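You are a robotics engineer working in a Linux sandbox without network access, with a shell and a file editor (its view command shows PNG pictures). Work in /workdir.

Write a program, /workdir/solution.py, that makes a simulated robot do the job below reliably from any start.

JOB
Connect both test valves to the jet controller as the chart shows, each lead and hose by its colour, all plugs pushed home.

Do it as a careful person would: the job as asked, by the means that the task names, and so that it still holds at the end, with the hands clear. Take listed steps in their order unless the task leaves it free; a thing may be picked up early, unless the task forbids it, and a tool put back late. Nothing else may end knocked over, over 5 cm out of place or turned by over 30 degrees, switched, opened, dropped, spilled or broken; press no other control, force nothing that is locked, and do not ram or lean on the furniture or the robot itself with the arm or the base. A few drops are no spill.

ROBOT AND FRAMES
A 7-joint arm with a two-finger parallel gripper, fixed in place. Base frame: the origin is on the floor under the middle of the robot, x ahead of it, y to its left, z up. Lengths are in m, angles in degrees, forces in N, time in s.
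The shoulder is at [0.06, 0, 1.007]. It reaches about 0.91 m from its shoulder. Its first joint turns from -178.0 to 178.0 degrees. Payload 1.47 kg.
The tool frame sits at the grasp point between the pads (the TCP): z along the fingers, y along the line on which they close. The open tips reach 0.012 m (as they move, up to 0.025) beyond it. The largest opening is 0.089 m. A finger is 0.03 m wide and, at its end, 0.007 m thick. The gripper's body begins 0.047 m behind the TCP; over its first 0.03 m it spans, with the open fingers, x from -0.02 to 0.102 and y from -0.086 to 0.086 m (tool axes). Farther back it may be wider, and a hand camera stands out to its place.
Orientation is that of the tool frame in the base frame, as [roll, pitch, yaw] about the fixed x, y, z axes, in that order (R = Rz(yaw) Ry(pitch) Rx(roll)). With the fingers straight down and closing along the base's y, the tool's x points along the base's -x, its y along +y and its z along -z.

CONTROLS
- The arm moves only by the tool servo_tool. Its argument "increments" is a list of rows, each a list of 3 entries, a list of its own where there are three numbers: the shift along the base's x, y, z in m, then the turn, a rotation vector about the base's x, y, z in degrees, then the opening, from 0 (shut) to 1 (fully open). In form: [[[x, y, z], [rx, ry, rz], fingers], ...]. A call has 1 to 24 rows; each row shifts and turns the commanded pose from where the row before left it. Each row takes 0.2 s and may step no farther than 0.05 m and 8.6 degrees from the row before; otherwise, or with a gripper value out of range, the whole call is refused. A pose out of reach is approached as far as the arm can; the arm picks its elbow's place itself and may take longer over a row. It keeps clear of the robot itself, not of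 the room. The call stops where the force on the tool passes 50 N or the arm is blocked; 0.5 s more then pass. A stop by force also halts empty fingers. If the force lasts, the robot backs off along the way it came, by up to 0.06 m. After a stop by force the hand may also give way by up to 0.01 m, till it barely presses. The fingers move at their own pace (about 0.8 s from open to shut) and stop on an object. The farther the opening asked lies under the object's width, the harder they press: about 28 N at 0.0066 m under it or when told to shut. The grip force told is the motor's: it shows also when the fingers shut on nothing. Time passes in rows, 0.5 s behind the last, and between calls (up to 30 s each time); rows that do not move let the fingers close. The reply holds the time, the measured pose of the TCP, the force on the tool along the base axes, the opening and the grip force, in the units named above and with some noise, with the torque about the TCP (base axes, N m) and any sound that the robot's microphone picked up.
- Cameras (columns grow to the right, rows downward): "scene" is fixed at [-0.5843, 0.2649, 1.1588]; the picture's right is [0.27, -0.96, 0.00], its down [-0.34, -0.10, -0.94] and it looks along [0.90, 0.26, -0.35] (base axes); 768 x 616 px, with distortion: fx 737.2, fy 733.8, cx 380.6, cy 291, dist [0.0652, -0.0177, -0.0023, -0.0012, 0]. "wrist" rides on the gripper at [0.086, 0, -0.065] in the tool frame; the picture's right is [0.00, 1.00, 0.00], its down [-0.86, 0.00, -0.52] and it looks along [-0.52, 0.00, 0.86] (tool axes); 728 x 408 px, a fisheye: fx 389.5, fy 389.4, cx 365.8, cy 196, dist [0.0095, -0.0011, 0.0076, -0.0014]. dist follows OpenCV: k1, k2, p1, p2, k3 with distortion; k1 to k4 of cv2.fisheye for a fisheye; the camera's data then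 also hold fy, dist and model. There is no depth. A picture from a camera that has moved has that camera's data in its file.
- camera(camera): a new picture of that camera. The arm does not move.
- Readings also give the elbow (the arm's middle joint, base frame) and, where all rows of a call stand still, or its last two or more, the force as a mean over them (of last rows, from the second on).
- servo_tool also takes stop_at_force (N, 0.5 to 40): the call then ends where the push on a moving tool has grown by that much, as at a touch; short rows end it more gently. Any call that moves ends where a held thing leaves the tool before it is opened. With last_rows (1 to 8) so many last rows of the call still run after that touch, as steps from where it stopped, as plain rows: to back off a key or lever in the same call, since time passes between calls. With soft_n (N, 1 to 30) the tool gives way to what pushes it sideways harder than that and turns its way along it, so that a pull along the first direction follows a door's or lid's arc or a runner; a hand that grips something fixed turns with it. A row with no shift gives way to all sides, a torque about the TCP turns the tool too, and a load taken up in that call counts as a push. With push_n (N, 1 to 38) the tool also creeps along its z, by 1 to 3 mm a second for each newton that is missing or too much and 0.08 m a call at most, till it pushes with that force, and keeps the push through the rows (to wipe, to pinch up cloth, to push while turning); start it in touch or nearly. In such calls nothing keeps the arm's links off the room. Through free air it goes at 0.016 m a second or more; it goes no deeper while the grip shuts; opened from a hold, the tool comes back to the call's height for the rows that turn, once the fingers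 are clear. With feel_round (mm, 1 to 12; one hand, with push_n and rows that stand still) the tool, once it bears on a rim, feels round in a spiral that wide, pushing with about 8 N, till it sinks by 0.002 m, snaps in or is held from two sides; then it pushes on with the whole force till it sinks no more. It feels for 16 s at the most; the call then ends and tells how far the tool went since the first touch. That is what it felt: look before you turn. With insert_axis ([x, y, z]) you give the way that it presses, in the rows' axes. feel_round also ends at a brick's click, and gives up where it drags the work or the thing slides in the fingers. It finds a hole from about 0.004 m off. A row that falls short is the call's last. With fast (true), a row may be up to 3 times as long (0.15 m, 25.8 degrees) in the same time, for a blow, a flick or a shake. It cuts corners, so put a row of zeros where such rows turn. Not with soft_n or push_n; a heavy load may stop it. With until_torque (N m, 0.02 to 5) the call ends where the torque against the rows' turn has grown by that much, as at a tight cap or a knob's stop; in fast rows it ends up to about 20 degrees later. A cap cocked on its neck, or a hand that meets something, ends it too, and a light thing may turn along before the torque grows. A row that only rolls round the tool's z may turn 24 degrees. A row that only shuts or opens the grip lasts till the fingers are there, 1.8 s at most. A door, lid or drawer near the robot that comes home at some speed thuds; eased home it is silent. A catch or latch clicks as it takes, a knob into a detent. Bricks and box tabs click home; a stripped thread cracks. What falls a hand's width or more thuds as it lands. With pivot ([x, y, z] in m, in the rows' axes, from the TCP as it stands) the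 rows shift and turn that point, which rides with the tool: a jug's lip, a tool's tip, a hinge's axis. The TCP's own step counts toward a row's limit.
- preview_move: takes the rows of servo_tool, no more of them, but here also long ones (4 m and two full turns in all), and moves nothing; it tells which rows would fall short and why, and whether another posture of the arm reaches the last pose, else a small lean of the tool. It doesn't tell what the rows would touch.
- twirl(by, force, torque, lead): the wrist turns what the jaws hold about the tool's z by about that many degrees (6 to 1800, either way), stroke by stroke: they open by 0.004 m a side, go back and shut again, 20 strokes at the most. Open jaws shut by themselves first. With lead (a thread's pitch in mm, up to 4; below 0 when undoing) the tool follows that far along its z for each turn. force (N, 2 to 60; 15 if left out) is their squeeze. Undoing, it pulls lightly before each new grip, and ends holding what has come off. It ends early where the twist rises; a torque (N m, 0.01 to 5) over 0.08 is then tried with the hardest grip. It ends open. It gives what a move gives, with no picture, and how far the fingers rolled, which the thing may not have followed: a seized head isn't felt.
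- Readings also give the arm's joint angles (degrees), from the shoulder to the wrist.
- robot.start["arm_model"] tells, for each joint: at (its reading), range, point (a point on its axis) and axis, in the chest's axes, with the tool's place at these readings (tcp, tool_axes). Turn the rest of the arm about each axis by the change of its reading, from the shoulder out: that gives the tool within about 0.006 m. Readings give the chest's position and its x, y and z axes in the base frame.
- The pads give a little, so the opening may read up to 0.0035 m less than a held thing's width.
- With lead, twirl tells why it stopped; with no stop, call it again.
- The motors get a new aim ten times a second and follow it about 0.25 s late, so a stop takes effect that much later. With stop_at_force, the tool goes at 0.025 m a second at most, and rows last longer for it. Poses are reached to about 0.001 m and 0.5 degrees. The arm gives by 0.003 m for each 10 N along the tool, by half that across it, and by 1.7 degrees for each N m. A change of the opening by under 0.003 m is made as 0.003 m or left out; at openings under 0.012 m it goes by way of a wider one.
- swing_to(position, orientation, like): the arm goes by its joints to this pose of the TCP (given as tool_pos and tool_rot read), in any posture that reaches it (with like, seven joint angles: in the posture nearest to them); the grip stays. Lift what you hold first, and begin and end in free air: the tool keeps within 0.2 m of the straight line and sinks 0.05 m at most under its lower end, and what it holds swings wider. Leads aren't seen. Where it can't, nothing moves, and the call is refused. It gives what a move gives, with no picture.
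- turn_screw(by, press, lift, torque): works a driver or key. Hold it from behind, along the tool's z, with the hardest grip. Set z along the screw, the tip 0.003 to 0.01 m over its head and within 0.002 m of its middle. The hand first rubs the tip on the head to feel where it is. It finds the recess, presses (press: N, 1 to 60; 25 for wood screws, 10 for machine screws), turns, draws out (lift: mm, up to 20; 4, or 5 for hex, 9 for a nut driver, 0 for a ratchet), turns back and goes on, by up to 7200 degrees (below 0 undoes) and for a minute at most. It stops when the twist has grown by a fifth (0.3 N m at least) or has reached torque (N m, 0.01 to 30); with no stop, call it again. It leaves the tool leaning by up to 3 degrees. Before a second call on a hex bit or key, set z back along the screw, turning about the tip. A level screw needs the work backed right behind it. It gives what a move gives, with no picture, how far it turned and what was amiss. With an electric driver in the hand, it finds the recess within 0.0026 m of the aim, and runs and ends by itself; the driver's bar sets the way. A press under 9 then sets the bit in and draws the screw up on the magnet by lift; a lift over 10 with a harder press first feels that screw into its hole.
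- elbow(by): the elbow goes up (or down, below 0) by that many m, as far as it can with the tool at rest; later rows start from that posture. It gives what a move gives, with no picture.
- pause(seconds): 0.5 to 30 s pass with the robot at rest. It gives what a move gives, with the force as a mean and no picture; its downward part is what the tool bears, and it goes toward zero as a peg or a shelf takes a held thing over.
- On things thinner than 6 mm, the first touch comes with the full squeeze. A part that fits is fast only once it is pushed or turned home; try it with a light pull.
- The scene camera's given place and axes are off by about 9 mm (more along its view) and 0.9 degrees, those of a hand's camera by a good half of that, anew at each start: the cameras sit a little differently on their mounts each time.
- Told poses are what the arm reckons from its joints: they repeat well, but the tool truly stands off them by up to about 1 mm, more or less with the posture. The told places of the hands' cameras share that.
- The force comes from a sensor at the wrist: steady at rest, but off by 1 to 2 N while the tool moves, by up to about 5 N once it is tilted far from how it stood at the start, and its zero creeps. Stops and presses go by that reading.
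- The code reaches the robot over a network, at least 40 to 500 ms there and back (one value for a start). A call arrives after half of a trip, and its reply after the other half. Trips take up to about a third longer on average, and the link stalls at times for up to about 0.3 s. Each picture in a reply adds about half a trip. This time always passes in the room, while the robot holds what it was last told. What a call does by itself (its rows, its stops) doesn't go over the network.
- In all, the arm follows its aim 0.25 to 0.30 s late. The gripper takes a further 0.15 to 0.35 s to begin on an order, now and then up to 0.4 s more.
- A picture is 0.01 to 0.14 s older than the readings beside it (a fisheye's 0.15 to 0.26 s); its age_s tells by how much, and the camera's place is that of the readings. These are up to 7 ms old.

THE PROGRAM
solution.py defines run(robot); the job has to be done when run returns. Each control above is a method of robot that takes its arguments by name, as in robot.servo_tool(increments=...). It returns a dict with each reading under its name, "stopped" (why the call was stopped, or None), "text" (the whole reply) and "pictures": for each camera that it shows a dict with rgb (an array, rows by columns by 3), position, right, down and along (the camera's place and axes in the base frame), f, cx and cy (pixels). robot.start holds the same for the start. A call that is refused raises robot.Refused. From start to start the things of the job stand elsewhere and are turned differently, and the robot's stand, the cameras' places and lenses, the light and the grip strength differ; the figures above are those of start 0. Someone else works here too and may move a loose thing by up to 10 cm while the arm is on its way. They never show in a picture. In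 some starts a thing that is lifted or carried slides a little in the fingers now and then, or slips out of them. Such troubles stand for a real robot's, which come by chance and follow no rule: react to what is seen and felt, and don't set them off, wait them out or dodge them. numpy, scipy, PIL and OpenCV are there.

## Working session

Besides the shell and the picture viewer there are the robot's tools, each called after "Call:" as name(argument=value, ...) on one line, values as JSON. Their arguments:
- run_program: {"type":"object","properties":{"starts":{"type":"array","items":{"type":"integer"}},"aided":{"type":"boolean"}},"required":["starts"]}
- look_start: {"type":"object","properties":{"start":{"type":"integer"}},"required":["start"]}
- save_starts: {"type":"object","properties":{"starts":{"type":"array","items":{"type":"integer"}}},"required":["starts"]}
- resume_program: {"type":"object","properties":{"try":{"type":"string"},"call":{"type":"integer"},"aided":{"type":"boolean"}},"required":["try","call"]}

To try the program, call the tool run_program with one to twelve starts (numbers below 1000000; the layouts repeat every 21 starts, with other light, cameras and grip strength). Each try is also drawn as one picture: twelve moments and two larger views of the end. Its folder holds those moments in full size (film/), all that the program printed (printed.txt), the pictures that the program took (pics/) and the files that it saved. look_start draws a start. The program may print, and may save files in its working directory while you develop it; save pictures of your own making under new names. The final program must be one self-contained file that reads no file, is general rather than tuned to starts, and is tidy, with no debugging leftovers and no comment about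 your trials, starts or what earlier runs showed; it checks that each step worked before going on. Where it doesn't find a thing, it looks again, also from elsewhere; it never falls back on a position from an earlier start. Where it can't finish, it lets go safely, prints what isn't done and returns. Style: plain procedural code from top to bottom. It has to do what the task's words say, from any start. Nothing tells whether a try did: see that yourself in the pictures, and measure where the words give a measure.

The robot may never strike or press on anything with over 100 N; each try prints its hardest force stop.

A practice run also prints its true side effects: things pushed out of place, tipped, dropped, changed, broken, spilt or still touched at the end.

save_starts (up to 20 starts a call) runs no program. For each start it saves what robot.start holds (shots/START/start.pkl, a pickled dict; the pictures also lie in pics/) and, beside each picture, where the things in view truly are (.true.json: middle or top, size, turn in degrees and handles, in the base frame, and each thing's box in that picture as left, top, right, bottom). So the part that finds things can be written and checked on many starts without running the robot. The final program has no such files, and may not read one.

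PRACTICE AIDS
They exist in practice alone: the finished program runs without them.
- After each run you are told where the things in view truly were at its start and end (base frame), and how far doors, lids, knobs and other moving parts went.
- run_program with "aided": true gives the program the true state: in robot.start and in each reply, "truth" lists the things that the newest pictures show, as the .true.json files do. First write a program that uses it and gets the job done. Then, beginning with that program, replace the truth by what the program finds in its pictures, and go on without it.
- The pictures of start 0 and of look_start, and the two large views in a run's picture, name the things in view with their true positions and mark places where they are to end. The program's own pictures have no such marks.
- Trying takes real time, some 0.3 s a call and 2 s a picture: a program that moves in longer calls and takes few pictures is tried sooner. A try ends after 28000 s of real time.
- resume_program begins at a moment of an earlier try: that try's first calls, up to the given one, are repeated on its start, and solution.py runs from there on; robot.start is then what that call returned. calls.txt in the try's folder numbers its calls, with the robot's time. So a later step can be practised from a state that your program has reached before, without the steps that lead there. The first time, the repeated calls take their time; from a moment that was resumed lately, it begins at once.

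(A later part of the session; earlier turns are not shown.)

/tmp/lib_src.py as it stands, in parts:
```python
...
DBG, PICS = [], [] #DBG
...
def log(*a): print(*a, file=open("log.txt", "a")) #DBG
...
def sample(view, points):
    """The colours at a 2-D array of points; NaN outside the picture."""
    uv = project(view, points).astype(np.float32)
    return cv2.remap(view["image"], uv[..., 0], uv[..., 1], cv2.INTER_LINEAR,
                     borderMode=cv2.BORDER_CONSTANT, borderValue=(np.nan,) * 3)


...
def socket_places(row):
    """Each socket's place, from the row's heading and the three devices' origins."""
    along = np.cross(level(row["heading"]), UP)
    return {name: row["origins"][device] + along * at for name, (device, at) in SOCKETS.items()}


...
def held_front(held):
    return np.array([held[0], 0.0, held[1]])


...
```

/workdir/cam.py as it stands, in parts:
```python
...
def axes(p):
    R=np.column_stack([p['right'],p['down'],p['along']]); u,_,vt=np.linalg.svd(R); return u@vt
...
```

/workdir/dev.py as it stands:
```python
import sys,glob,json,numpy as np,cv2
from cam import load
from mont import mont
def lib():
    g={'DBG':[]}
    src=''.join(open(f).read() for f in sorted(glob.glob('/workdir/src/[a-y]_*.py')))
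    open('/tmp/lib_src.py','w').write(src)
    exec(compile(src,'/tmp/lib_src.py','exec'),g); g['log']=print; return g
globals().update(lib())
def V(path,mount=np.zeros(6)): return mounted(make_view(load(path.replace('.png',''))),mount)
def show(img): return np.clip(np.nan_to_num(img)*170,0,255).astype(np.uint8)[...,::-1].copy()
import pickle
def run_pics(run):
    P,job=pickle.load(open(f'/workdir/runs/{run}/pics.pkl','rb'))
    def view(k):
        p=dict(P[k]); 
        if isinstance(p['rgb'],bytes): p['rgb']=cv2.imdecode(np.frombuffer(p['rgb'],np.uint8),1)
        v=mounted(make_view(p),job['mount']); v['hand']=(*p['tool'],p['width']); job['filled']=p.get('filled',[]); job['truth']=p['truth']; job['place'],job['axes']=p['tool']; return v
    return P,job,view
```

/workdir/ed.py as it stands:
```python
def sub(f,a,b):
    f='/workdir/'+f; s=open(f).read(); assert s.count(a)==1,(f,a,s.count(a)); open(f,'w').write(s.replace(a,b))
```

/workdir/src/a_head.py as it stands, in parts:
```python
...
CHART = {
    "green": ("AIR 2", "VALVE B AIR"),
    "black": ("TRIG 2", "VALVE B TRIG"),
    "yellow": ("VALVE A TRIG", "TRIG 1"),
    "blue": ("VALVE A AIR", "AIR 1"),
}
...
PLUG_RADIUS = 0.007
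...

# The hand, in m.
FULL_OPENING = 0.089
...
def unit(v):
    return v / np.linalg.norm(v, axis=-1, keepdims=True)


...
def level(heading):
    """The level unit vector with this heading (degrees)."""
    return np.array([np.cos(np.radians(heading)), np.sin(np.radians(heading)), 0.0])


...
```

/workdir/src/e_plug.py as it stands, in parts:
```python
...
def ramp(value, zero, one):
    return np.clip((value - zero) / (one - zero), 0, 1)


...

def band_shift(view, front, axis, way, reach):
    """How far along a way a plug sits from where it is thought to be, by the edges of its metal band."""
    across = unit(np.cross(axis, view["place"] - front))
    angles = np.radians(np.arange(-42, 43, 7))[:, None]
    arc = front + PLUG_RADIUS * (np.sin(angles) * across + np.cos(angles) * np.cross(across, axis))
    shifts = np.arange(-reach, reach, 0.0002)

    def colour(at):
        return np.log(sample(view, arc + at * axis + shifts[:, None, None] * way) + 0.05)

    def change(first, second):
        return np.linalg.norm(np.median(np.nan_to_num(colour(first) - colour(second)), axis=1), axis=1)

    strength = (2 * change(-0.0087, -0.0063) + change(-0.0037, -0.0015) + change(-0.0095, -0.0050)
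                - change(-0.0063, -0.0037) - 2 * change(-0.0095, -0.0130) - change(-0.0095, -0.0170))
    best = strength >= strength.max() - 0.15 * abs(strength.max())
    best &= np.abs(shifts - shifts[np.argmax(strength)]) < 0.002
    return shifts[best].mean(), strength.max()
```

View /workdir/v/a.png

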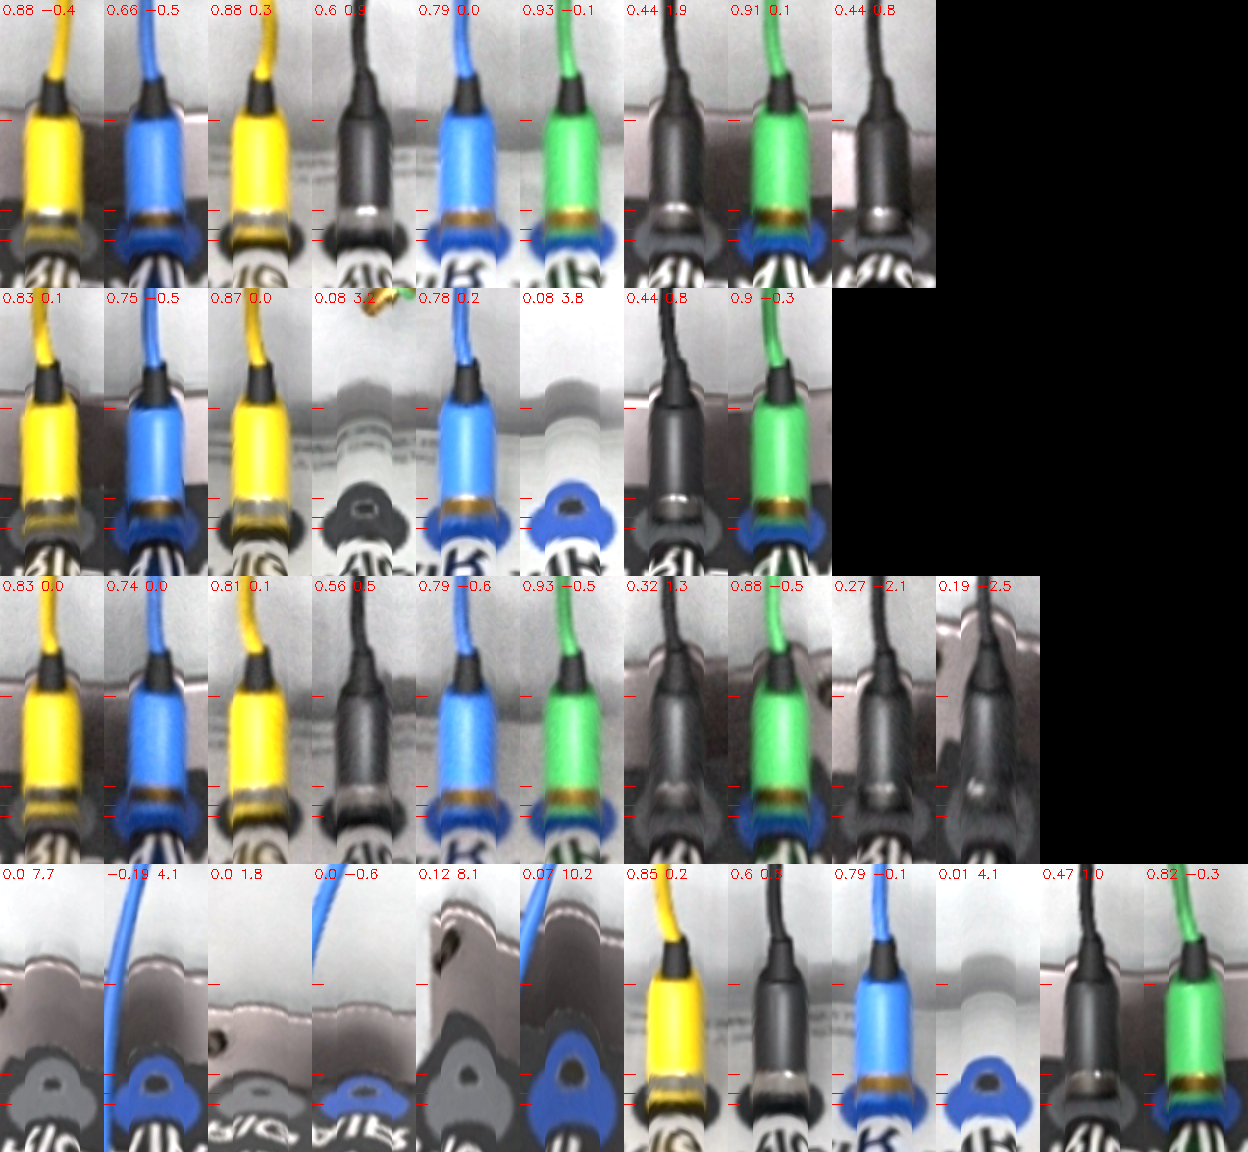

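```bash
cd /workdir && python3 - <<'E'
from ed import sub
s=open('src/e_plug.py').read()
s=s[:s.index('def band_shift')]+'''def band_shift(view, colour, front, axis, way, reach):
    """How far along a way a plug sits from where it is thought to be, by its metal band; None if none is seen."""
    across = unit(np.cross(axis, view["place"] - front))
    angles = np.radians(np.arange(-36, 37, 6))[:, None]
    arc = front + PLUG_RADIUS * (np.sin(angles) * across + np.cos(angles) * np.cross(across, axis))
    shifts = np.arange(-reach, reach, 0.0002)

    def tone(at):
        return np.nan_to_num(np.log(sample(view, arc + at * axis + shifts[:, None, None] * way) + 0.05)) @ TONES[colour]

    def unlike(*places):
        tones = np.array([tone(at) for at in places])
        change = ramp(tones - body, 0.05, 0.6) if colour == "black" else ramp(tones / np.maximum(body, 0.3), 0.9, 0.2)
        return change.mean((0, 2))

    body = np.median([tone(at) for at in (-0.011, -0.014, -0.017)], axis=0)
    strength = unlike(-0.0067, -0.005, -0.0033) - 0.8 * unlike(-0.0085, -0.010, -0.013) - 0.4 * unlike(-0.0015)
    best = (strength > strength.max() - 0.05) & (np.abs(shifts - shifts[np.argmax(strength)]) < 0.002)
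    DBG.append(strength.max()) #DBG
    return shifts[best].mean() if strength.max() > 0.15 else None


def plug_seen(view, colour, front, axis):
    """Tells whether a plug of a colour sticks in a socket, home or not, by its body and its boot."""
    across = unit(np.cross(axis, view["place"] - front))

    def strip(first, last, half):
        along, side = np.linspace(first, last, 7)[:, None, None], np.linspace(-half, half, 7)[:, None]
        return np.nan_to_num(sample(view, front + along * axis + side * across), nan=1.0)

    body, boot = strip(-0.026, -0.021, 0.004), strip(-0.040, -0.035, 0.002)
    dark = np.median(boot.max(2).min(1)) < 0.4
    DBG.append((np.median(np.log(body + 0.05) @ TONES[colour]), np.median(boot.max(2).min(1)))) #DBG
    return dark if colour == "black" else np.median(np.log(body + 0.05) @ TONES[colour]) > 0.45
'''
open('src/e_plug.py','w').write(s)
sub('src/a_head.py','''# The hand, in m.''','''# Weights on the logarithms of red, green and blue that set each colour off.
TONES = {"yellow": (0.5, 0.5, -1.0), "green": (-0.8, 1.0, -0.2), "blue": (-0.8, -0.2, 1.0), "black": (0.33, 0.33, 0.33)}

# The hand, in m.''')
E
cat > t17.py <<'E'
from dev import *
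import re
COL={n:c for c in CHART for n in CHART[c]}
f=lambda x:'None' if x is None else f'{x*1000:.1f}'
for r in sys.argv[1:]:
    P,job,view=run_pics(r); L=open(f'runs/{r}/log.txt').read(); o=''; o2=''
    for l in L.split('\n'):
        if l.startswith('PIC'): k=int(l.split()[1])
        if l.startswith('CONNECT'): col=l.split()[1]
        m=re.match(r'in hand .*?\[(.*?)\] \(\[(.*?)\]',l)
        if m:
            v=view(k); t=np.array(m[2].split(','),float)/1000; place,axes,_=v['hand']; way=axes@(.6,0,.8); front=place+axes@(t*(1,0,1))
            held=np.array(m[1].split(),float)/1000; front=place+axes@held_front(held)
            R=[band_shift(v,col,front+way*d,-axes[:,0],way,.009) for d in (0,.005,-.005)]
            o+=f' | {col[:3]} {f(R[0])} s{DBG[-3]:.2f}'+('' if None not in R and abs(R[1]+.005-R[0])+abs(R[2]-.005-R[0])<.001 else ' BAD')
        m=re.match(r'gap (.*) (\S+) (\S+) (\S+) (\S+)$',l)
        if m:
            v=view(k); front=socket_places(job['row'])[m[1]]; axis=level(job['row']['heading']); c=COL[m[1]]
            s=plug_seen(v,c,front,axis); d=DBG[-1]; b=band_shift(v,c,front-axis*.005,axis,axis,.009)
            o2+=f' | {c[:3]} {int(s)} {d[c=="black"]:.2f} gap {f(None if b is None else .005-b)} s{DBG[-1]:.2f}'
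    print(r,o); print('    ',o2)
E
python3 t17.py 014_start0 014_start3 014_start6 014_start7
```

```text
014_start0  | gre 1.0 s0.71 | gre 0.8 s0.72 | bla 1.1 s0.41 | bla 2.7 s0.33 | yel 1.8 s0.68 | yel 1.5 s0.68 | yel 0.9 s0.68 | blu 0.4 s0.70 | blu 0.0 s0.85
      | yel 1 1.33 gap 0.9 s0.71 | blu 1 0.92 gap 0.2 s0.92 | yel 1 1.34 gap 0.5 s0.69 | bla 1 0.20 gap 0.9 s0.68 | blu 1 0.99 gap 0.3 s0.88 | gre 1 0.73 gap 0.6 s0.76 | bla 1 0.19 gap 2.0 s0.47 | gre 1 0.74 gap 0.8 s0.77 | bla 1 0.16 gap 0.8 s0.56
014_start3  | gre 0.6 s0.76 | bla 0.6 s0.51 | yel 1.0 s0.67 | yel 1.5 s0.70 | blu 0.5 s0.73 | blu 0.3 s0.86
      | yel 1 1.34 gap 0.8 s0.65 | blu 1 0.91 gap -0.1 s0.89 | yel 1 1.39 gap 0.4 s0.68 | bla 0 0.89 gap 10.1 s0.31 | blu 1 0.93 gap 0.5 s0.86 | gre 0 0.00 gap -0.3 s0.17 | bla 1 0.16 gap 0.9 s0.37 | gre 1 0.68 gap 0.2 s0.75
014_start6  | gre 1.6 s0.73 | gre -0.1 s0.74 | bla 2.5 s0.36 | bla 1.9 s0.37 | yel 1.2 s0.67 | yel 1.1 s0.62 | blu 0.4 s0.72 | blu -0.1 s0.84
      | yel 1 1.20 gap 0.9 s0.63 | blu 1 0.88 gap 0.5 s0.90 | yel 1 1.27 gap 0.4 s0.67 | bla 1 0.19 gap 0.5 s0.45 | blu 1 0.93 gap -0.4 s0.89 | gre 1 0.63 gap -0.2 s0.78 | bla 1 0.17 gap 1.6 s0.19 | gre 1 0.64 gap -0.3 s0.67 | bla 1 0.15 gap None s0.11 | bla 1 0.13 gap 1.8 s0.22
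014_start7  | gre 0.1 s0.78 | bla 1.2 s0.41 | bla 1.5 s0.37 BAD | yel 0.2 s0.74 | blu -0.2 s0.80 | blu 0.1 s0.74
      | yel 0 0.03 gap None s-0.20 | blu 0 -0.05 gap -1.1 s0.19 | yel 0 0.02 gap None s-0.20 | blu 0 -0.03 gap 5.1 s0.20 | yel 0 0.03 gap None s-0.20 | blu 0 -0.08 gap 2.2 s0.49 | yel 1 1.29 gap 0.8 s0.72 | bla 1 0.20 gap 0.7 s0.67 | blu 1 0.94 gap 0.1 s0.92 | gre 0 0.00 gap -0.2 s0.17 | bla 1 0.13 gap 1.6 s0.20 | gre 1 0.67 gap 0.4 s0.78
```

```bash
cd /workdir && ls && wc -l src/* && cat build.sh && cat src/a_head.py src/a_zdbg.py src/a_zdbh.py src/b_cam.py
```

```text
__pycache__
base.py
build.sh
cam.py
dev.py
ed.py
ev.sh
kin.py
lay.py
lg.py
m1.py
m2.py
m3.py
main.py
mock.py
mont.py
old
pics
pv.py
runs
shots
solution.py
src
start0
t1.py
t10.py
t11.py
t12.py
t13.py
t14.py
t15.py
t16.py
t17.py
t2.py
t3.py
t4.py
t5.py
t6.py
t7.py
t8.py
t9.py
v
x1.py
x2.py
x3.py
x4.py
x5.py
xlib.py
   94 src/a_head.py
    4 src/a_zdbg.py
   19 src/a_zdbh.py
   55 src/b_cam.py
  115 src/c_sock.py
   69 src/d_room.py
  147 src/e_plug.py
  168 src/m_move.py
  130 src/n_pick.py
  109 src/o_carry.py
  162 src/p_plugin.py
 1072 total
#!/bin/bash
# build.sh main.py [final]
cd /workdir; cat src/[a-y]_*.py $1 > solution.py
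if [ "$2" = final ]; then sed -i '/#DBG$/d' solution.py; fi
python3 -m py_compile solution.py
"""Connects two test valves to the jet controller with four colour-coded leads and hoses."""
import itertools

import cv2
import numpy as np
from scipy import ndimage
from scipy.optimize import least_squares
from scipy.spatial.transform import Rotation

# The hook-up chart: each cable's two sockets, the left one first as seen from the front.
# The cables are connected in this order, from right to left, so that each finds free room on its left.
CHART = {
    "green": ("AIR 2", "VALVE B AIR"),
    "black": ("TRIG 2", "VALVE B TRIG"),
    "yellow": ("VALVE A TRIG", "TRIG 1"),
    "blue": ("VALVE A AIR", "AIR 1"),
}
CABLE_LENGTHS = {"green": 0.425, "black": 0.46, "yellow": 0.39, "blue": 0.495}

# The equipment, in m: each socket's device and place along the row of sockets.
SOCKETS = {
    "VALVE A TRIG": (0, -0.227), "VALVE A AIR": (0, -0.183),
    "TRIG 1": (1, -0.072), "TRIG 2": (1, -0.026), "AIR 1": (1, 0.026), "AIR 2": (1, 0.072),
    "VALVE B TRIG": (2, 0.183), "VALVE B AIR": (2, 0.227),
}
SOCKET_HEIGHT = 0.045
DISC_RADIUS = 0.011
# Each device's blocks: from and to along the row (from its middle), inward, and above the bench.
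VALVE_BLOCKS = (((-0.039, 0.039), (0.0, 0.050), (0.026, 0.093)), ((-0.012, 0.012), (0.008, 0.032), (0.09, 0.110)),
                ((-0.060, 0.060), (-0.013, 0.069), (0.0, 0.007)), ((-0.038, 0.038), (0.040, 0.052), (0.0, 0.10)))
CONTROLLER_BLOCKS = (((-0.098, 0.098), (0.0, 0.081), (0.0, 0.087)), ((-0.115, 0.115), (0.028, 0.052), (0.0, 0.006)))
CHART_BLOCK = ((-0.25, 0.25), (0.24, 0.32), (0.0, 0.37))
DEVICES = ((-0.205, VALVE_BLOCKS), (0.0, CONTROLLER_BLOCKS + (CHART_BLOCK,)), (0.205, VALVE_BLOCKS))
BENCH_DEPTH = 0.24
BENCH_HALF = 0.60
CLEAR_HEIGHT = 0.15

# A plug, in m. Its place is the middle of its body's front, which meets the socket when it is home.
PLUG_RADIUS = 0.007
PLUG_BODY = 0.030
PLUG_BOOT = 0.008
PLUG_PIN = 0.014
GRIP_BACK = 0.021
SHOULDER_BACK = 0.048
GRIP_OPENING = 0.022
TIGHT_OPENING = 0.018

# Weights on the logarithms of red, green and blue that set each colour off.
TONES = {"yellow": (0.5, 0.5, -1.0), "green": (-0.8, 1.0, -0.2), "blue": (-0.8, -0.2, 1.0), "black": (0.33, 0.33, 0.33)}

# The hand, in m.
FULL_OPENING = 0.089
CAMERA_PLACE = np.array([0.0863, 0.0, -0.0649])
CAMERA_ALONG = np.array([-0.515, 0.0, 0.857])
WRIST_LENGTH = 0.247
WRIST_REACH = 0.70

# Close views of the sockets: place along the row, swing of the heading, lean, distance.
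SURVEY = ((0.205, -15, 22, 0.19), (0.205, 35, 0, 0.20), (0.03, 0, 25, 0.20), (0.0, 50, 0, 0.22),
          (-0.03, 5, 0, 0.20), (-0.205, 15, 0, 0.20), (-0.205, 50, 20, 0.19))

# Further tilts (lean, roll) that the hand may take to reach a far place, the least first.
TILTS = sorted(itertools.product(range(-30, 61, 3), range(-48, 49, 3)), key=np.linalg.norm)

UP = np.array([0.0, 0.0, 1.0])


# ---------------------------------------------------------------- geometry

def unit(v):
    return v / np.linalg.norm(v, axis=-1, keepdims=True)


def turn(axis, degrees):
    return Rotation.from_rotvec(np.asarray(axis, float) * degrees, degrees=True).as_matrix()


def level(heading):
    """The level unit vector with this heading (degrees)."""
    return np.array([np.cos(np.radians(heading)), np.sin(np.radians(heading)), 0.0])


def wrap(degrees):
    return (degrees + 180.0) % 360.0 - 180.0


def hand_axes(heading, lean=0.0, roll=0.0):
    """Tool axes with the fingers down and the camera looking along the heading.

    lean swings the fingertips forward, roll swings them to the right of the heading.
    """
    ahead = level(heading)
    left = np.cross(UP, ahead)
    return turn(ahead, -roll) @ turn(left, -lean) @ np.column_stack([-ahead, left, -UP])
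import pickle #DBG
DBG, PICS = [], [] #DBG
KNOWN = {'stopped', 'text', 't', 'tool_pos', 'tool_rot', 'ft_force', 'wrist_torque', 'grip_width', 'gripper_force', 'joint angles', 'elbow', "joints allow a turn about the tool's z of", 'chest position', 'chest axes', 'truth', 'pictures', 'arm_model'} #DBG
def log(*a): print(*a, file=open("log.txt", "a")) #DBG
def true_poses(job, colour): #DBG
    T = job.get("truth") or []; out = []; cab = [t for t in T if colour in t["name"] and "plug" not in t["name"]] #DBG
    for t in T: #DBG
        if "plug" in t["name"] and colour in t["name"]: out.append(t) #DBG
    return out #DBG
def truth_error(job, colour, pose): #DBG
    T = true_poses(job, colour) #DBG
    if not T: return None #DBG
    c = pose[:3] - plug_axis(pose) * 0.012; t = min(T, key=lambda t: np.linalg.norm(c - t["centre"])); d = c - t["centre"] #DBG
    return "err(al,ac,z)", np.round(np.array([d @ level(pose[3]), d @ level(pose[3] + 90), d[2]]) * 1000, 1).tolist(), "yaw", round(float(wrap(2 * (pose[3] - t["yaw"] + 90)) / 2), 1), "tilt", t["tilt"], round(float(pose[4]), 1) #DBG
def truth_held(job): #DBG
    T = [t for t in job.get("truth") or [] if "plug" in t["name"]] #DBG
    if not T: return None #DBG
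    t = min(T, key=lambda t: np.linalg.norm(job["place"] - t["centre"])) #DBG
    return np.round(((t["centre"] - job["place"]) @ job["axes"] - (0.012, 0, 0)) * 1000, 1).tolist(), t["tilt"] #DBG
def save(job): #DBG
    for p in PICS: #DBG
        if isinstance(p["rgb"], np.ndarray): p["rgb"] = cv2.imencode(".jpg", p["rgb"], [1, 98])[1].tobytes() #DBG
    pickle.dump((PICS, {k: v for k, v in job.items() if k != "robot"}), open("pics.pkl", "wb")) #DBG


# ---------------------------------------------------------------- the hand camera

def make_view(picture):
    """A picture with its told pose and its colours balanced on the bench top."""
    rgb = picture["rgb"].astype(np.float32)
    flat = rgb[::4, ::4].reshape(-1, 3)
    bright = flat.sum(1)
    low, high = np.percentile(bright, [60, 90])
    white = np.median(flat[(bright >= low) & (bright <= high)], axis=0)
    u, _, vt = np.linalg.svd(np.column_stack([picture["right"], picture["down"], picture["along"]]))
    return {"image": rgb / np.maximum(white, 1.0), "told_axes": u @ vt,
            "told_place": np.asarray(picture["position"], float),
            "focal": np.array([picture["f"], picture["fy"]]),
            "centre": np.array([picture["cx"], picture["cy"]]), "dist": np.asarray(picture["dist"])}


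def mounted(view, mount):
    """The view with its pose corrected by the mount's error (shift, rotation vector)."""
    return dict(view, place=view["told_place"] + view["told_axes"] @ mount[:3],
                axes=view["told_axes"] @ Rotation.from_rotvec(mount[3:]).as_matrix())


def lens_factor(view, angle):
    k, a2 = view["dist"], angle * angle
    return 1 + a2 * (k[0] + a2 * (k[1] + a2 * (k[2] + a2 * k[3])))


def project(view, points):
    q = (np.asarray(points) - view["place"]) @ view["axes"]
    off = np.hypot(q[..., 0], q[..., 1]) + 1e-12
    angle = np.arctan2(off, q[..., 2])
    return q[..., :2] * (angle * lens_factor(view, angle) / off)[..., None] * view["focal"] + view["centre"]


def rays(view, pixels):
    xy = (np.asarray(pixels, float) - view["centre"]) / view["focal"]
    off = np.linalg.norm(xy, axis=-1, keepdims=True) + 1e-12
    angle = off
    for _ in range(5):
        angle = off / lens_factor(view, angle)
    return np.concatenate([xy / off * np.sin(angle), np.cos(angle)], -1) @ view["axes"].T


def on_plane(view, pixels, point, normal):
    d = rays(view, pixels)
    return view["place"] + d * ((point - view["place"]) @ normal / (d @ normal))[..., None]


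def sample(view, points):
    """The colours at a 2-D array of points; NaN outside the picture."""
    uv = project(view, points).astype(np.float32)
    return cv2.remap(view["image"], uv[..., 0], uv[..., 1], cv2.INTER_LINEAR,
                     borderMode=cv2.BORDER_CONSTANT, borderValue=(np.nan,) * 3)
```

```bash
cd /workdir && cat src/c_sock.py src/d_room.py
```

```text
# ---------------------------------------------------------------- finding the sockets

def find_row(view, height):
    """The row of sockets from its four blue discs: (middle, heading into the sockets) or None."""
    log = np.log(cv2.GaussianBlur(view["image"], (0, 0), 0.8) + 0.03)
    offsets = np.array([at for name, (_, at) in SOCKETS.items() if "AIR" in name])
    spots = []
    for limit in (0.3, 0.45, 0.6, 0.8):
        mask = (log[..., 2] - log[..., 0] > limit) & (log[..., 2] - log[..., 1] > 0.4 * limit)
        _, _, stats, centres = cv2.connectedComponentsWithStats(mask.astype(np.uint8))
        for (_, _, w, h, area), centre in zip(stats[1:], centres[1:]):
            if area < 10 or rays(view, centre)[2] > -0.3:
                continue
            point = on_plane(view, centre, height * UP, UP)
            size = 2 * DISC_RADIUS * view["focal"][0] / np.linalg.norm(point - view["place"])
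            if 0.5 * size < max(w, h) < 1.5 * size and area > 0.35 * w * h:
                spots.append(point)
    spots = np.array(spots)
    best = (0.005, None)
    for first, last in itertools.permutations(spots, 2):
        scale = np.linalg.norm(last - first) / (offsets[-1] - offsets[0])
        if not 0.85 < scale < 1.15:
            continue
        along = unit(last - first)
        wanted = first + np.outer(offsets - offsets[0], along) * scale
        miss = np.linalg.norm(wanted[:, None] - spots, axis=2).min(1).max()
        inward = np.cross(UP, along)
        if miss < best[0] and inward @ (first - view["place"]) > 0:
            middle = view["place"] + (first - along * offsets[0] * scale - view["place"]) / scale
            best = (miss, (middle, np.degrees(np.arctan2(inward[1], inward[0]))))
    return best[1]


def fit_disc(view, centre, inward, reach):
    """The middle of a socket's disc on its face, from the disc's rim, or None."""
    along = np.cross(inward, UP)
    angles = np.linspace(0, 2 * np.pi, 64, endpoint=False)
    ring = np.column_stack([np.cos(angles), np.sin(angles)])
    spokes = ring[:, :1] * along + ring[:, 1:] * UP
    step = 0.0002
    radii = np.arange(DISC_RADIUS - 0.004, DISC_RADIUS + 0.004, step)

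    def rim_strength(middle):
        colours = np.log(sample(view, middle + spokes[:, None] * radii[:, None]) + 0.08)
        return np.linalg.norm(np.nan_to_num(ndimage.gaussian_filter1d(colours, 2.0, axis=1, order=1)), axis=2)

    # Coarse: the place where the whole rim stands out from what surrounds it.
    shifts = np.arange(-reach, reach + 1e-9, 0.0007)
    middles = (centre + shifts[:, None, None] * along + shifts[None, :, None] * UP).reshape(-1, 1, 3)
    inside = np.log(sample(view, middles + spokes[::2] * (DISC_RADIUS - 0.0015)) + 0.08)
    outside = np.log(sample(view, middles + spokes[::2] * (DISC_RADIUS + 0.0015)) + 0.08)
    jump = np.nan_to_num(inside - outside)
    centre = middles[np.argmax(np.linalg.norm(jump.mean(1), axis=1)), 0]
    # Fine: a circle through the sharpest change along each spoke.
    for _ in range(2):
        strength = rim_strength(centre) * np.exp(-((radii - DISC_RADIUS) / 0.003) ** 2)
        strength = np.maximum(strength - 0.5 * strength.max(1, keepdims=True), 0) ** 2
        seen = strength.sum(1) > 0
        if seen.sum() < 40:
            return None
        rim = (strength[seen] @ radii) / strength[seen].sum(1)
        basis = np.column_stack([ring[seen], np.ones(seen.sum())])
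        fit = least_squares(lambda x: (basis @ x - rim) * 1000, [0, 0, DISC_RADIUS],
                            loss="cauchy", f_scale=0.25, x_scale=0.001)
        centre = centre + fit.x[0] * along + fit.x[1] * UP
    if (np.abs(fit.fun) < 0.5).sum() < 40 or abs(fit.x[2] - DISC_RADIUS) > 0.0012:
        return None
    DBG.append((fit.x[2], (np.abs(fit.fun) < 0.5).sum())) #DBG
    return centre


def socket_places(row):
    """Each socket's place, from the row's heading and the three devices' origins."""
    along = np.cross(level(row["heading"]), UP)
    return {name: row["origins"][device] + along * at for name, (device, at) in SOCKETS.items()}


def adjust(views, row):
    """Fits the row of sockets and the camera's mount to several views: (row, mount) or None."""
    x = np.concatenate([np.zeros(6), [np.radians(row["heading"])], np.ravel(row["origins"])])

    def as_row(x):
        return {"heading": np.degrees(x[6]), "origins": x[7:].reshape(3, 3)}

    def misses(x):
        places = socket_places(as_row(x))
        out = [x[:3] / 0.005, x[3:6] / 0.009, (x[9::3] - x[9::3].mean()) / 0.001]
        for view, found in zip(views, sightings):
            if found:
                view = mounted(view, x[:6])
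                points = np.array([places[name] for name in found])
                scale = np.linalg.norm(points - view["place"], axis=1) / view["focal"][0] / 0.0004
                out.append(((project(view, points) - list(found.values())) * scale[:, None]).ravel())
        return np.concatenate(out)

    for reach in (0.016, 0.004):
        sightings = []
        for view in views:
            view, found = mounted(view, x[:6]), {}
            for name, place in socket_places(as_row(x)).items():
                sight = place - view["place"]
                if np.linalg.norm(sight) < 0.33 and unit(sight) @ level(np.degrees(x[6])) > 0.3:
                    disc = fit_disc(view, place, level(np.degrees(x[6])), reach)
                    if disc is not None:
                        found[name] = project(view, disc)
            sightings.append(found)
        for device in range(3):
            if sum(any(SOCKETS[name][0] == device for name in found) for found in sightings) < 2:
                return None
        fit = least_squares(misses, x, loss="soft_l1", x_scale=0.001)
        x = fit.x
    log("adjust", np.round(x[:3] * 1000, 1), np.round(np.degrees(x[3:6]), 2), round(np.degrees(x[6]), 2), np.round(x[7:], 4), "rms", np.round(np.std(fit.fun), 2), [len(f) for f in sightings]) #DBG
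    return (as_row(x), x[:6]) if np.median(np.abs(fit.fun)) < 1.5 else None


# ---------------------------------------------------------------- the shapes of the hand and the equipment

def finger_tip(width):
    """How far the fingertips reach beyond the TCP at this opening."""
    return np.sqrt(0.055 ** 2 - (width / 2 - 0.009) ** 2) - 0.0304


def hand_blocks(width):
    """The hand as blocks in the tool frame: fingers, their joints, knuckles, body, camera and motor."""
    tip, half = finger_tip(width), width / 2
    swing = np.arcsin((half - 0.009) / 0.055) + np.radians(29)
    side = [((-0.015, 0.015), (half, half + 0.007), (tip - 0.022, tip)),
            ((-0.016, 0.016), (half, half + 0.015), (tip - 0.050, tip - 0.022)),
            ((-0.016, 0.016), (half, half + 0.034), (tip - 0.072, tip - 0.050)),
            ((-0.012, 0.012), (0.02, 0.035 + 0.054 * np.sin(swing)), (-0.10, 0.054 * np.cos(swing) - 0.091)),
            ((-0.022, 0.022), (0.0, 0.050), (-0.12, -0.047))]
    mirrored = [(x, (-y[1], -y[0]), z) for x, y, z in side]
    return np.array(side + mirrored + [((0.02, 0.102), (-0.025, 0.025), (-0.12, -0.047)),
                                       ((-0.06, 0.0), (-0.02, 0.02), (-0.13, -0.08))])


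def block_points(block, count=2):
    """A grid of points through a block; with a count of two, its corners."""
    return np.array(list(itertools.product(*(np.linspace(low, high, count) for low, high in block))))


def row_frame(job):
    """The bench point under the middle of the sockets, and the axes along the row, inward and up."""
    inward = level(job["row"]["heading"])
    return job["row"]["origins"].mean(0) - SOCKET_HEIGHT * UP, np.column_stack([np.cross(inward, UP), inward, UP])


def equipment_blocks(job):
    """The devices, and the plugs that stick in them, as blocks in the row's frame."""
    origin, axes = row_frame(job)
    blocks = []
    for (at, shapes), middle in zip(DEVICES, job["row"]["origins"]):
        shift = (middle - origin) @ axes * (1, 1, 0) + (at, 0, 0)
        blocks += [np.array(shape) + shift[:, None] for shape in shapes]
    for name in job["filled"]:
        place = (socket_places(job["row"])[name] - origin) @ axes
        blocks.append(place[:, None] + np.array([(-0.008, 0.008), (-0.042, 0.0), (-0.008, 0.008)]))
    return np.array(blocks)


def clearance(job, place, axes, width):
    """The least distance between the hand at this pose and the equipment."""
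    origin, frame = row_frame(job)
    points = np.concatenate([block_points(block, 5) for block in hand_blocks(width)])
    points = ((place + points @ axes.T - origin) @ frame)[:, None]
    blocks = equipment_blocks(job)
    outside = np.maximum(blocks[..., 0] - points, points - blocks[..., 1])
    return (np.linalg.norm(np.maximum(outside, 0), axis=2) + np.minimum(outside.max(2), 0)).min()


def hidden_mask(job, view, equipment):
    """The pixels that show the hand and, if asked, the equipment."""
    origin, frame = row_frame(job)
    shapes = [origin + block_points(block, 4) @ frame.T for block in equipment_blocks(job) if equipment]
    place, axes, width = view["hand"]
    shapes += [place + block_points(block, 4) @ axes.T for block in hand_blocks(width)[[0, 1, 2, 5, 6, 7]]]
    mask = np.zeros(view["image"].shape[:2], np.uint8)
    for points in shapes:
        points = points[(points - view["place"]) @ view["axes"][:, 2] > 0.01]
        if len(points):
            cv2.fillConvexPoly(mask, cv2.convexHull(project(view, points).round().astype(np.int32)), 1)
    return cv2.dilate(mask, np.ones((5, 5), np.uint8)) > 0
```

```bash
cd /workdir && cat src/e_plug.py
```

```text
# ---------------------------------------------------------------- finding plugs and cables

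def ramp(value, zero, one):
    return np.clip((value - zero) / (one - zero), 0, 1)


def add_colour_maps(job, view, hide_equipment=True):
    """Adds to a view how much each pixel looks like each cable's colour; NaN where it is hidden."""
    image = cv2.GaussianBlur(view["image"], (0, 0), 0.7)
    red, green, blue = np.moveaxis(np.log(image + 0.05), -1, 0)
    bright = image.max(2)
    size = int(0.035 * view["focal"][0] / (view["place"][2] - row_frame(job)[0][2]))
    ground = cv2.morphologyEx(image.min(2), cv2.MORPH_CLOSE, np.ones((size, size), np.uint8))
    maps = {"yellow": ramp(green - blue, 0.35, 0.8) * ramp(red - green, -0.3, -0.1) * ramp(red - green, 0.42, 0.26),
            "green": ramp(green - np.maximum(red, blue), 0.10, 0.35),
            "blue": ramp(blue - green, 0.20, 0.40) * ramp(bright, 0.2, 0.4)}
    maps["black"] = ramp(bright / (ground + 0.01), 0.66, 0.42) * ramp(sum(maps.values()), 0.8, 0.2) * ramp(ground, 0.4, 0.55)
    hidden = hidden_mask(job, view, hide_equipment)
    view["maps"] = {colour: np.where(hidden, np.nan, value).astype(np.float32) for colour, value in maps.items()}
    return view


def read_map(view, colour, points):
    """A colour's map at a 2-D array of points; NaN where the view does not show them."""
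    uv = project(view, points).astype(np.float32)
    return cv2.remap(view["maps"][colour], uv[..., 0], uv[..., 1], cv2.INTER_LINEAR,
                     borderMode=cv2.BORDER_CONSTANT, borderValue=np.nan)


def plug_pattern():
    """Test points on and around a plug: along, across, toward the camera, weight, whether black."""
    parts = [(1.0, False, np.arange(-29, -8, 2.5), 7.0, (-60, -30, 0, 30, 60)),        # body
             (-0.8, False, np.arange(-29, 0, 2.5), 8.3, (-90, 90)),                    # beside it
             (-0.35, False, (-6.3, -5, -3.7), 7.0, (-40, 0, 40)),                      # metal band
             (0.1, False, (-1.2,), 7.0, (-40, 0, 40)),                                 # front rim
             (-0.25, False, (2.0, 4.5), 5.5, (-90, 90)),                               # beside the pin
             (0.4, True, (-32, -34, -36.5), 3.2, (-40, 0, 40)),                        # boot
             (-0.3, False, (-32.5, -36), 6.5, (-90, 90)),                              # beside the boot
             (0.2, False, (-40, -43), 2.2, (0,))]                                      # cable
    return np.array([(s / 1000, radius / 1000 * np.sin(angle), radius / 1000 * np.cos(angle),
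                      weight / len(along) / len(around), black)
                     for weight, black, along, radius, around in parts for s in along for angle in np.radians(around)])


PATTERN = plug_pattern()


def plug_axis(pose):
    """The way a plug points; its pose is x, y, z, heading and rise (degrees)."""
    heading, rise = np.radians(pose[..., 3]), np.radians(pose[..., 4])
    return np.stack([np.cos(heading) * np.cos(rise), np.sin(heading) * np.cos(rise), np.sin(rise)], -1)


def plug_scores(views, colour, poses):
    """How well a plug of this colour at each of the poses explains the views: 1 at best."""
    axis, total = plug_axis(poses), 0.0
    for view in views:
        across = unit(np.cross(axis, view["place"] - poses[:, :3]))
        points = poses[:, None, :3] + PATTERN[:, :3] @ np.stack([axis, across, np.cross(across, axis)], 1)
        seen = np.where(PATTERN[:, 4] > 0, read_map(view, "black", points), read_map(view, colour, points))
        total += np.nan_to_num(seen, nan=0.25) @ PATTERN[:, 3]
    return total / len(views) / np.maximum(PATTERN[:, 3], 0).sum()


def refine_plug(views, colour, pose, free):
    """Climbs to the best pose nearby; with free, the plug need not lie flat. Returns (score, pose)."""
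    ways = np.array(list(itertools.product(*([(0, -1, 1)] * 3 + [(0, -1, 1) if free else (0,)] * 2))))
    for step in (0.003, 0.0015, 0.0007, 0.0003):
        for _ in range(12):
            poses = pose + step * np.column_stack([
                np.outer(ways[:, 0], level(pose[3])) + np.outer(ways[:, 1], level(pose[3] + 90)) + np.outer(ways[:, 3], UP),
                ways[:, 2] * 2500, ways[:, 4] * 2500])
            poses[:, :3] += (plug_axis(poses) - plug_axis(pose)) * PLUG_BODY / 2
            scores = plug_scores(views, colour, poses)
            if scores.max() <= scores[0] + 1e-4:
                break
            pose = poses[np.argmax(scores)]
    return scores.max(), pose


def bench_grid(job, middle, half, step):
    """A level grid of points at a lying plug's height, square to the row."""
    origin, frame = row_frame(job)
    along, inward = (np.arange(-size, size + 1e-9, step) for size in half)
    grid = middle + along[:, None, None] * frame[:, 0] + inward[None, :, None] * frame[:, 1]
    grid[..., 2] = origin[2] + PLUG_RADIUS
    return grid


def find_plugs(job, view, colour, middle, half):
    """The loose plugs of a colour in a patch of the bench: a list of (score, pose), the best first."""
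    step = 0.0015
    grid = bench_grid(job, middle, half, step)
    thick = cv2.GaussianBlur(np.nan_to_num(read_map(view, colour, grid)), (0, 0), 0.005 / step)
    peaks = np.argwhere((thick > 0.45) & (thick == ndimage.maximum_filter(thick, 9)))
    found = []
    for row, column in sorted(peaks, key=lambda peak: -thick[tuple(peak)])[:10]:
        poses = np.array([(*(grid[row, column] + level(heading) * ahead), heading, 0.0)
                          for heading in range(0, 360, 12) for ahead in np.arange(0.009, 0.028, 0.003)])
        found.append(refine_plug([view], colour, poses[np.argmax(plug_scores([view], colour, poses))], False))
    kept = []
    for score, pose in sorted(found, key=lambda one: -one[0]):
        if score > 0.3 and all(np.linalg.norm(plug_middle(pose) - plug_middle(other)) > 0.012 for _, other in kept):
            kept.append((score, pose))
    return kept


def plug_middle(pose):
    return pose[:3] - plug_axis(pose) * PLUG_BODY / 2


def band_shift(view, colour, front, axis, way, reach):
    """How far along a way a plug sits from where it is thought to be, by its metal band; None if none is seen."""
    across = unit(np.cross(axis, view["place"] - front))
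    angles = np.radians(np.arange(-36, 37, 6))[:, None]
    arc = front + PLUG_RADIUS * (np.sin(angles) * across + np.cos(angles) * np.cross(across, axis))
    shifts = np.arange(-reach, reach, 0.0002)

    def tone(at):
        return np.nan_to_num(np.log(sample(view, arc + at * axis + shifts[:, None, None] * way) + 0.05)) @ TONES[colour]

    def unlike(*places):
        tones = np.array([tone(at) for at in places])
        change = ramp(tones - body, 0.05, 0.6) if colour == "black" else ramp(tones / np.maximum(body, 0.3), 0.9, 0.2)
        return change.mean((0, 2))

    body = np.median([tone(at) for at in (-0.011, -0.014, -0.017)], axis=0)
    strength = unlike(-0.0067, -0.005, -0.0033) - 0.8 * unlike(-0.0085, -0.010, -0.013) - 0.4 * unlike(-0.0015)
    best = (strength > strength.max() - 0.05) & (np.abs(shifts - shifts[np.argmax(strength)]) < 0.002)
    DBG.append(strength.max()) #DBG
    return shifts[best].mean() if strength.max() > 0.15 else None


def plug_seen(view, colour, front, axis):
    """Tells whether a plug of a colour sticks in a socket, home or not, by its body and its boot."""
    across = unit(np.cross(axis, view["place"] - front))

    def strip(first, last, half):
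        along, side = np.linspace(first, last, 7)[:, None, None], np.linspace(-half, half, 7)[:, None]
        return np.nan_to_num(sample(view, front + along * axis + side * across), nan=1.0)

    body, boot = strip(-0.026, -0.021, 0.004), strip(-0.040, -0.035, 0.002)
    dark = np.median(boot.max(2).min(1)) < 0.4
    DBG.append((np.median(np.log(body + 0.05) @ TONES[colour]), np.median(boot.max(2).min(1)))) #DBG
    return dark if colour == "black" else np.median(np.log(body + 0.05) @ TONES[colour]) > 0.45
```

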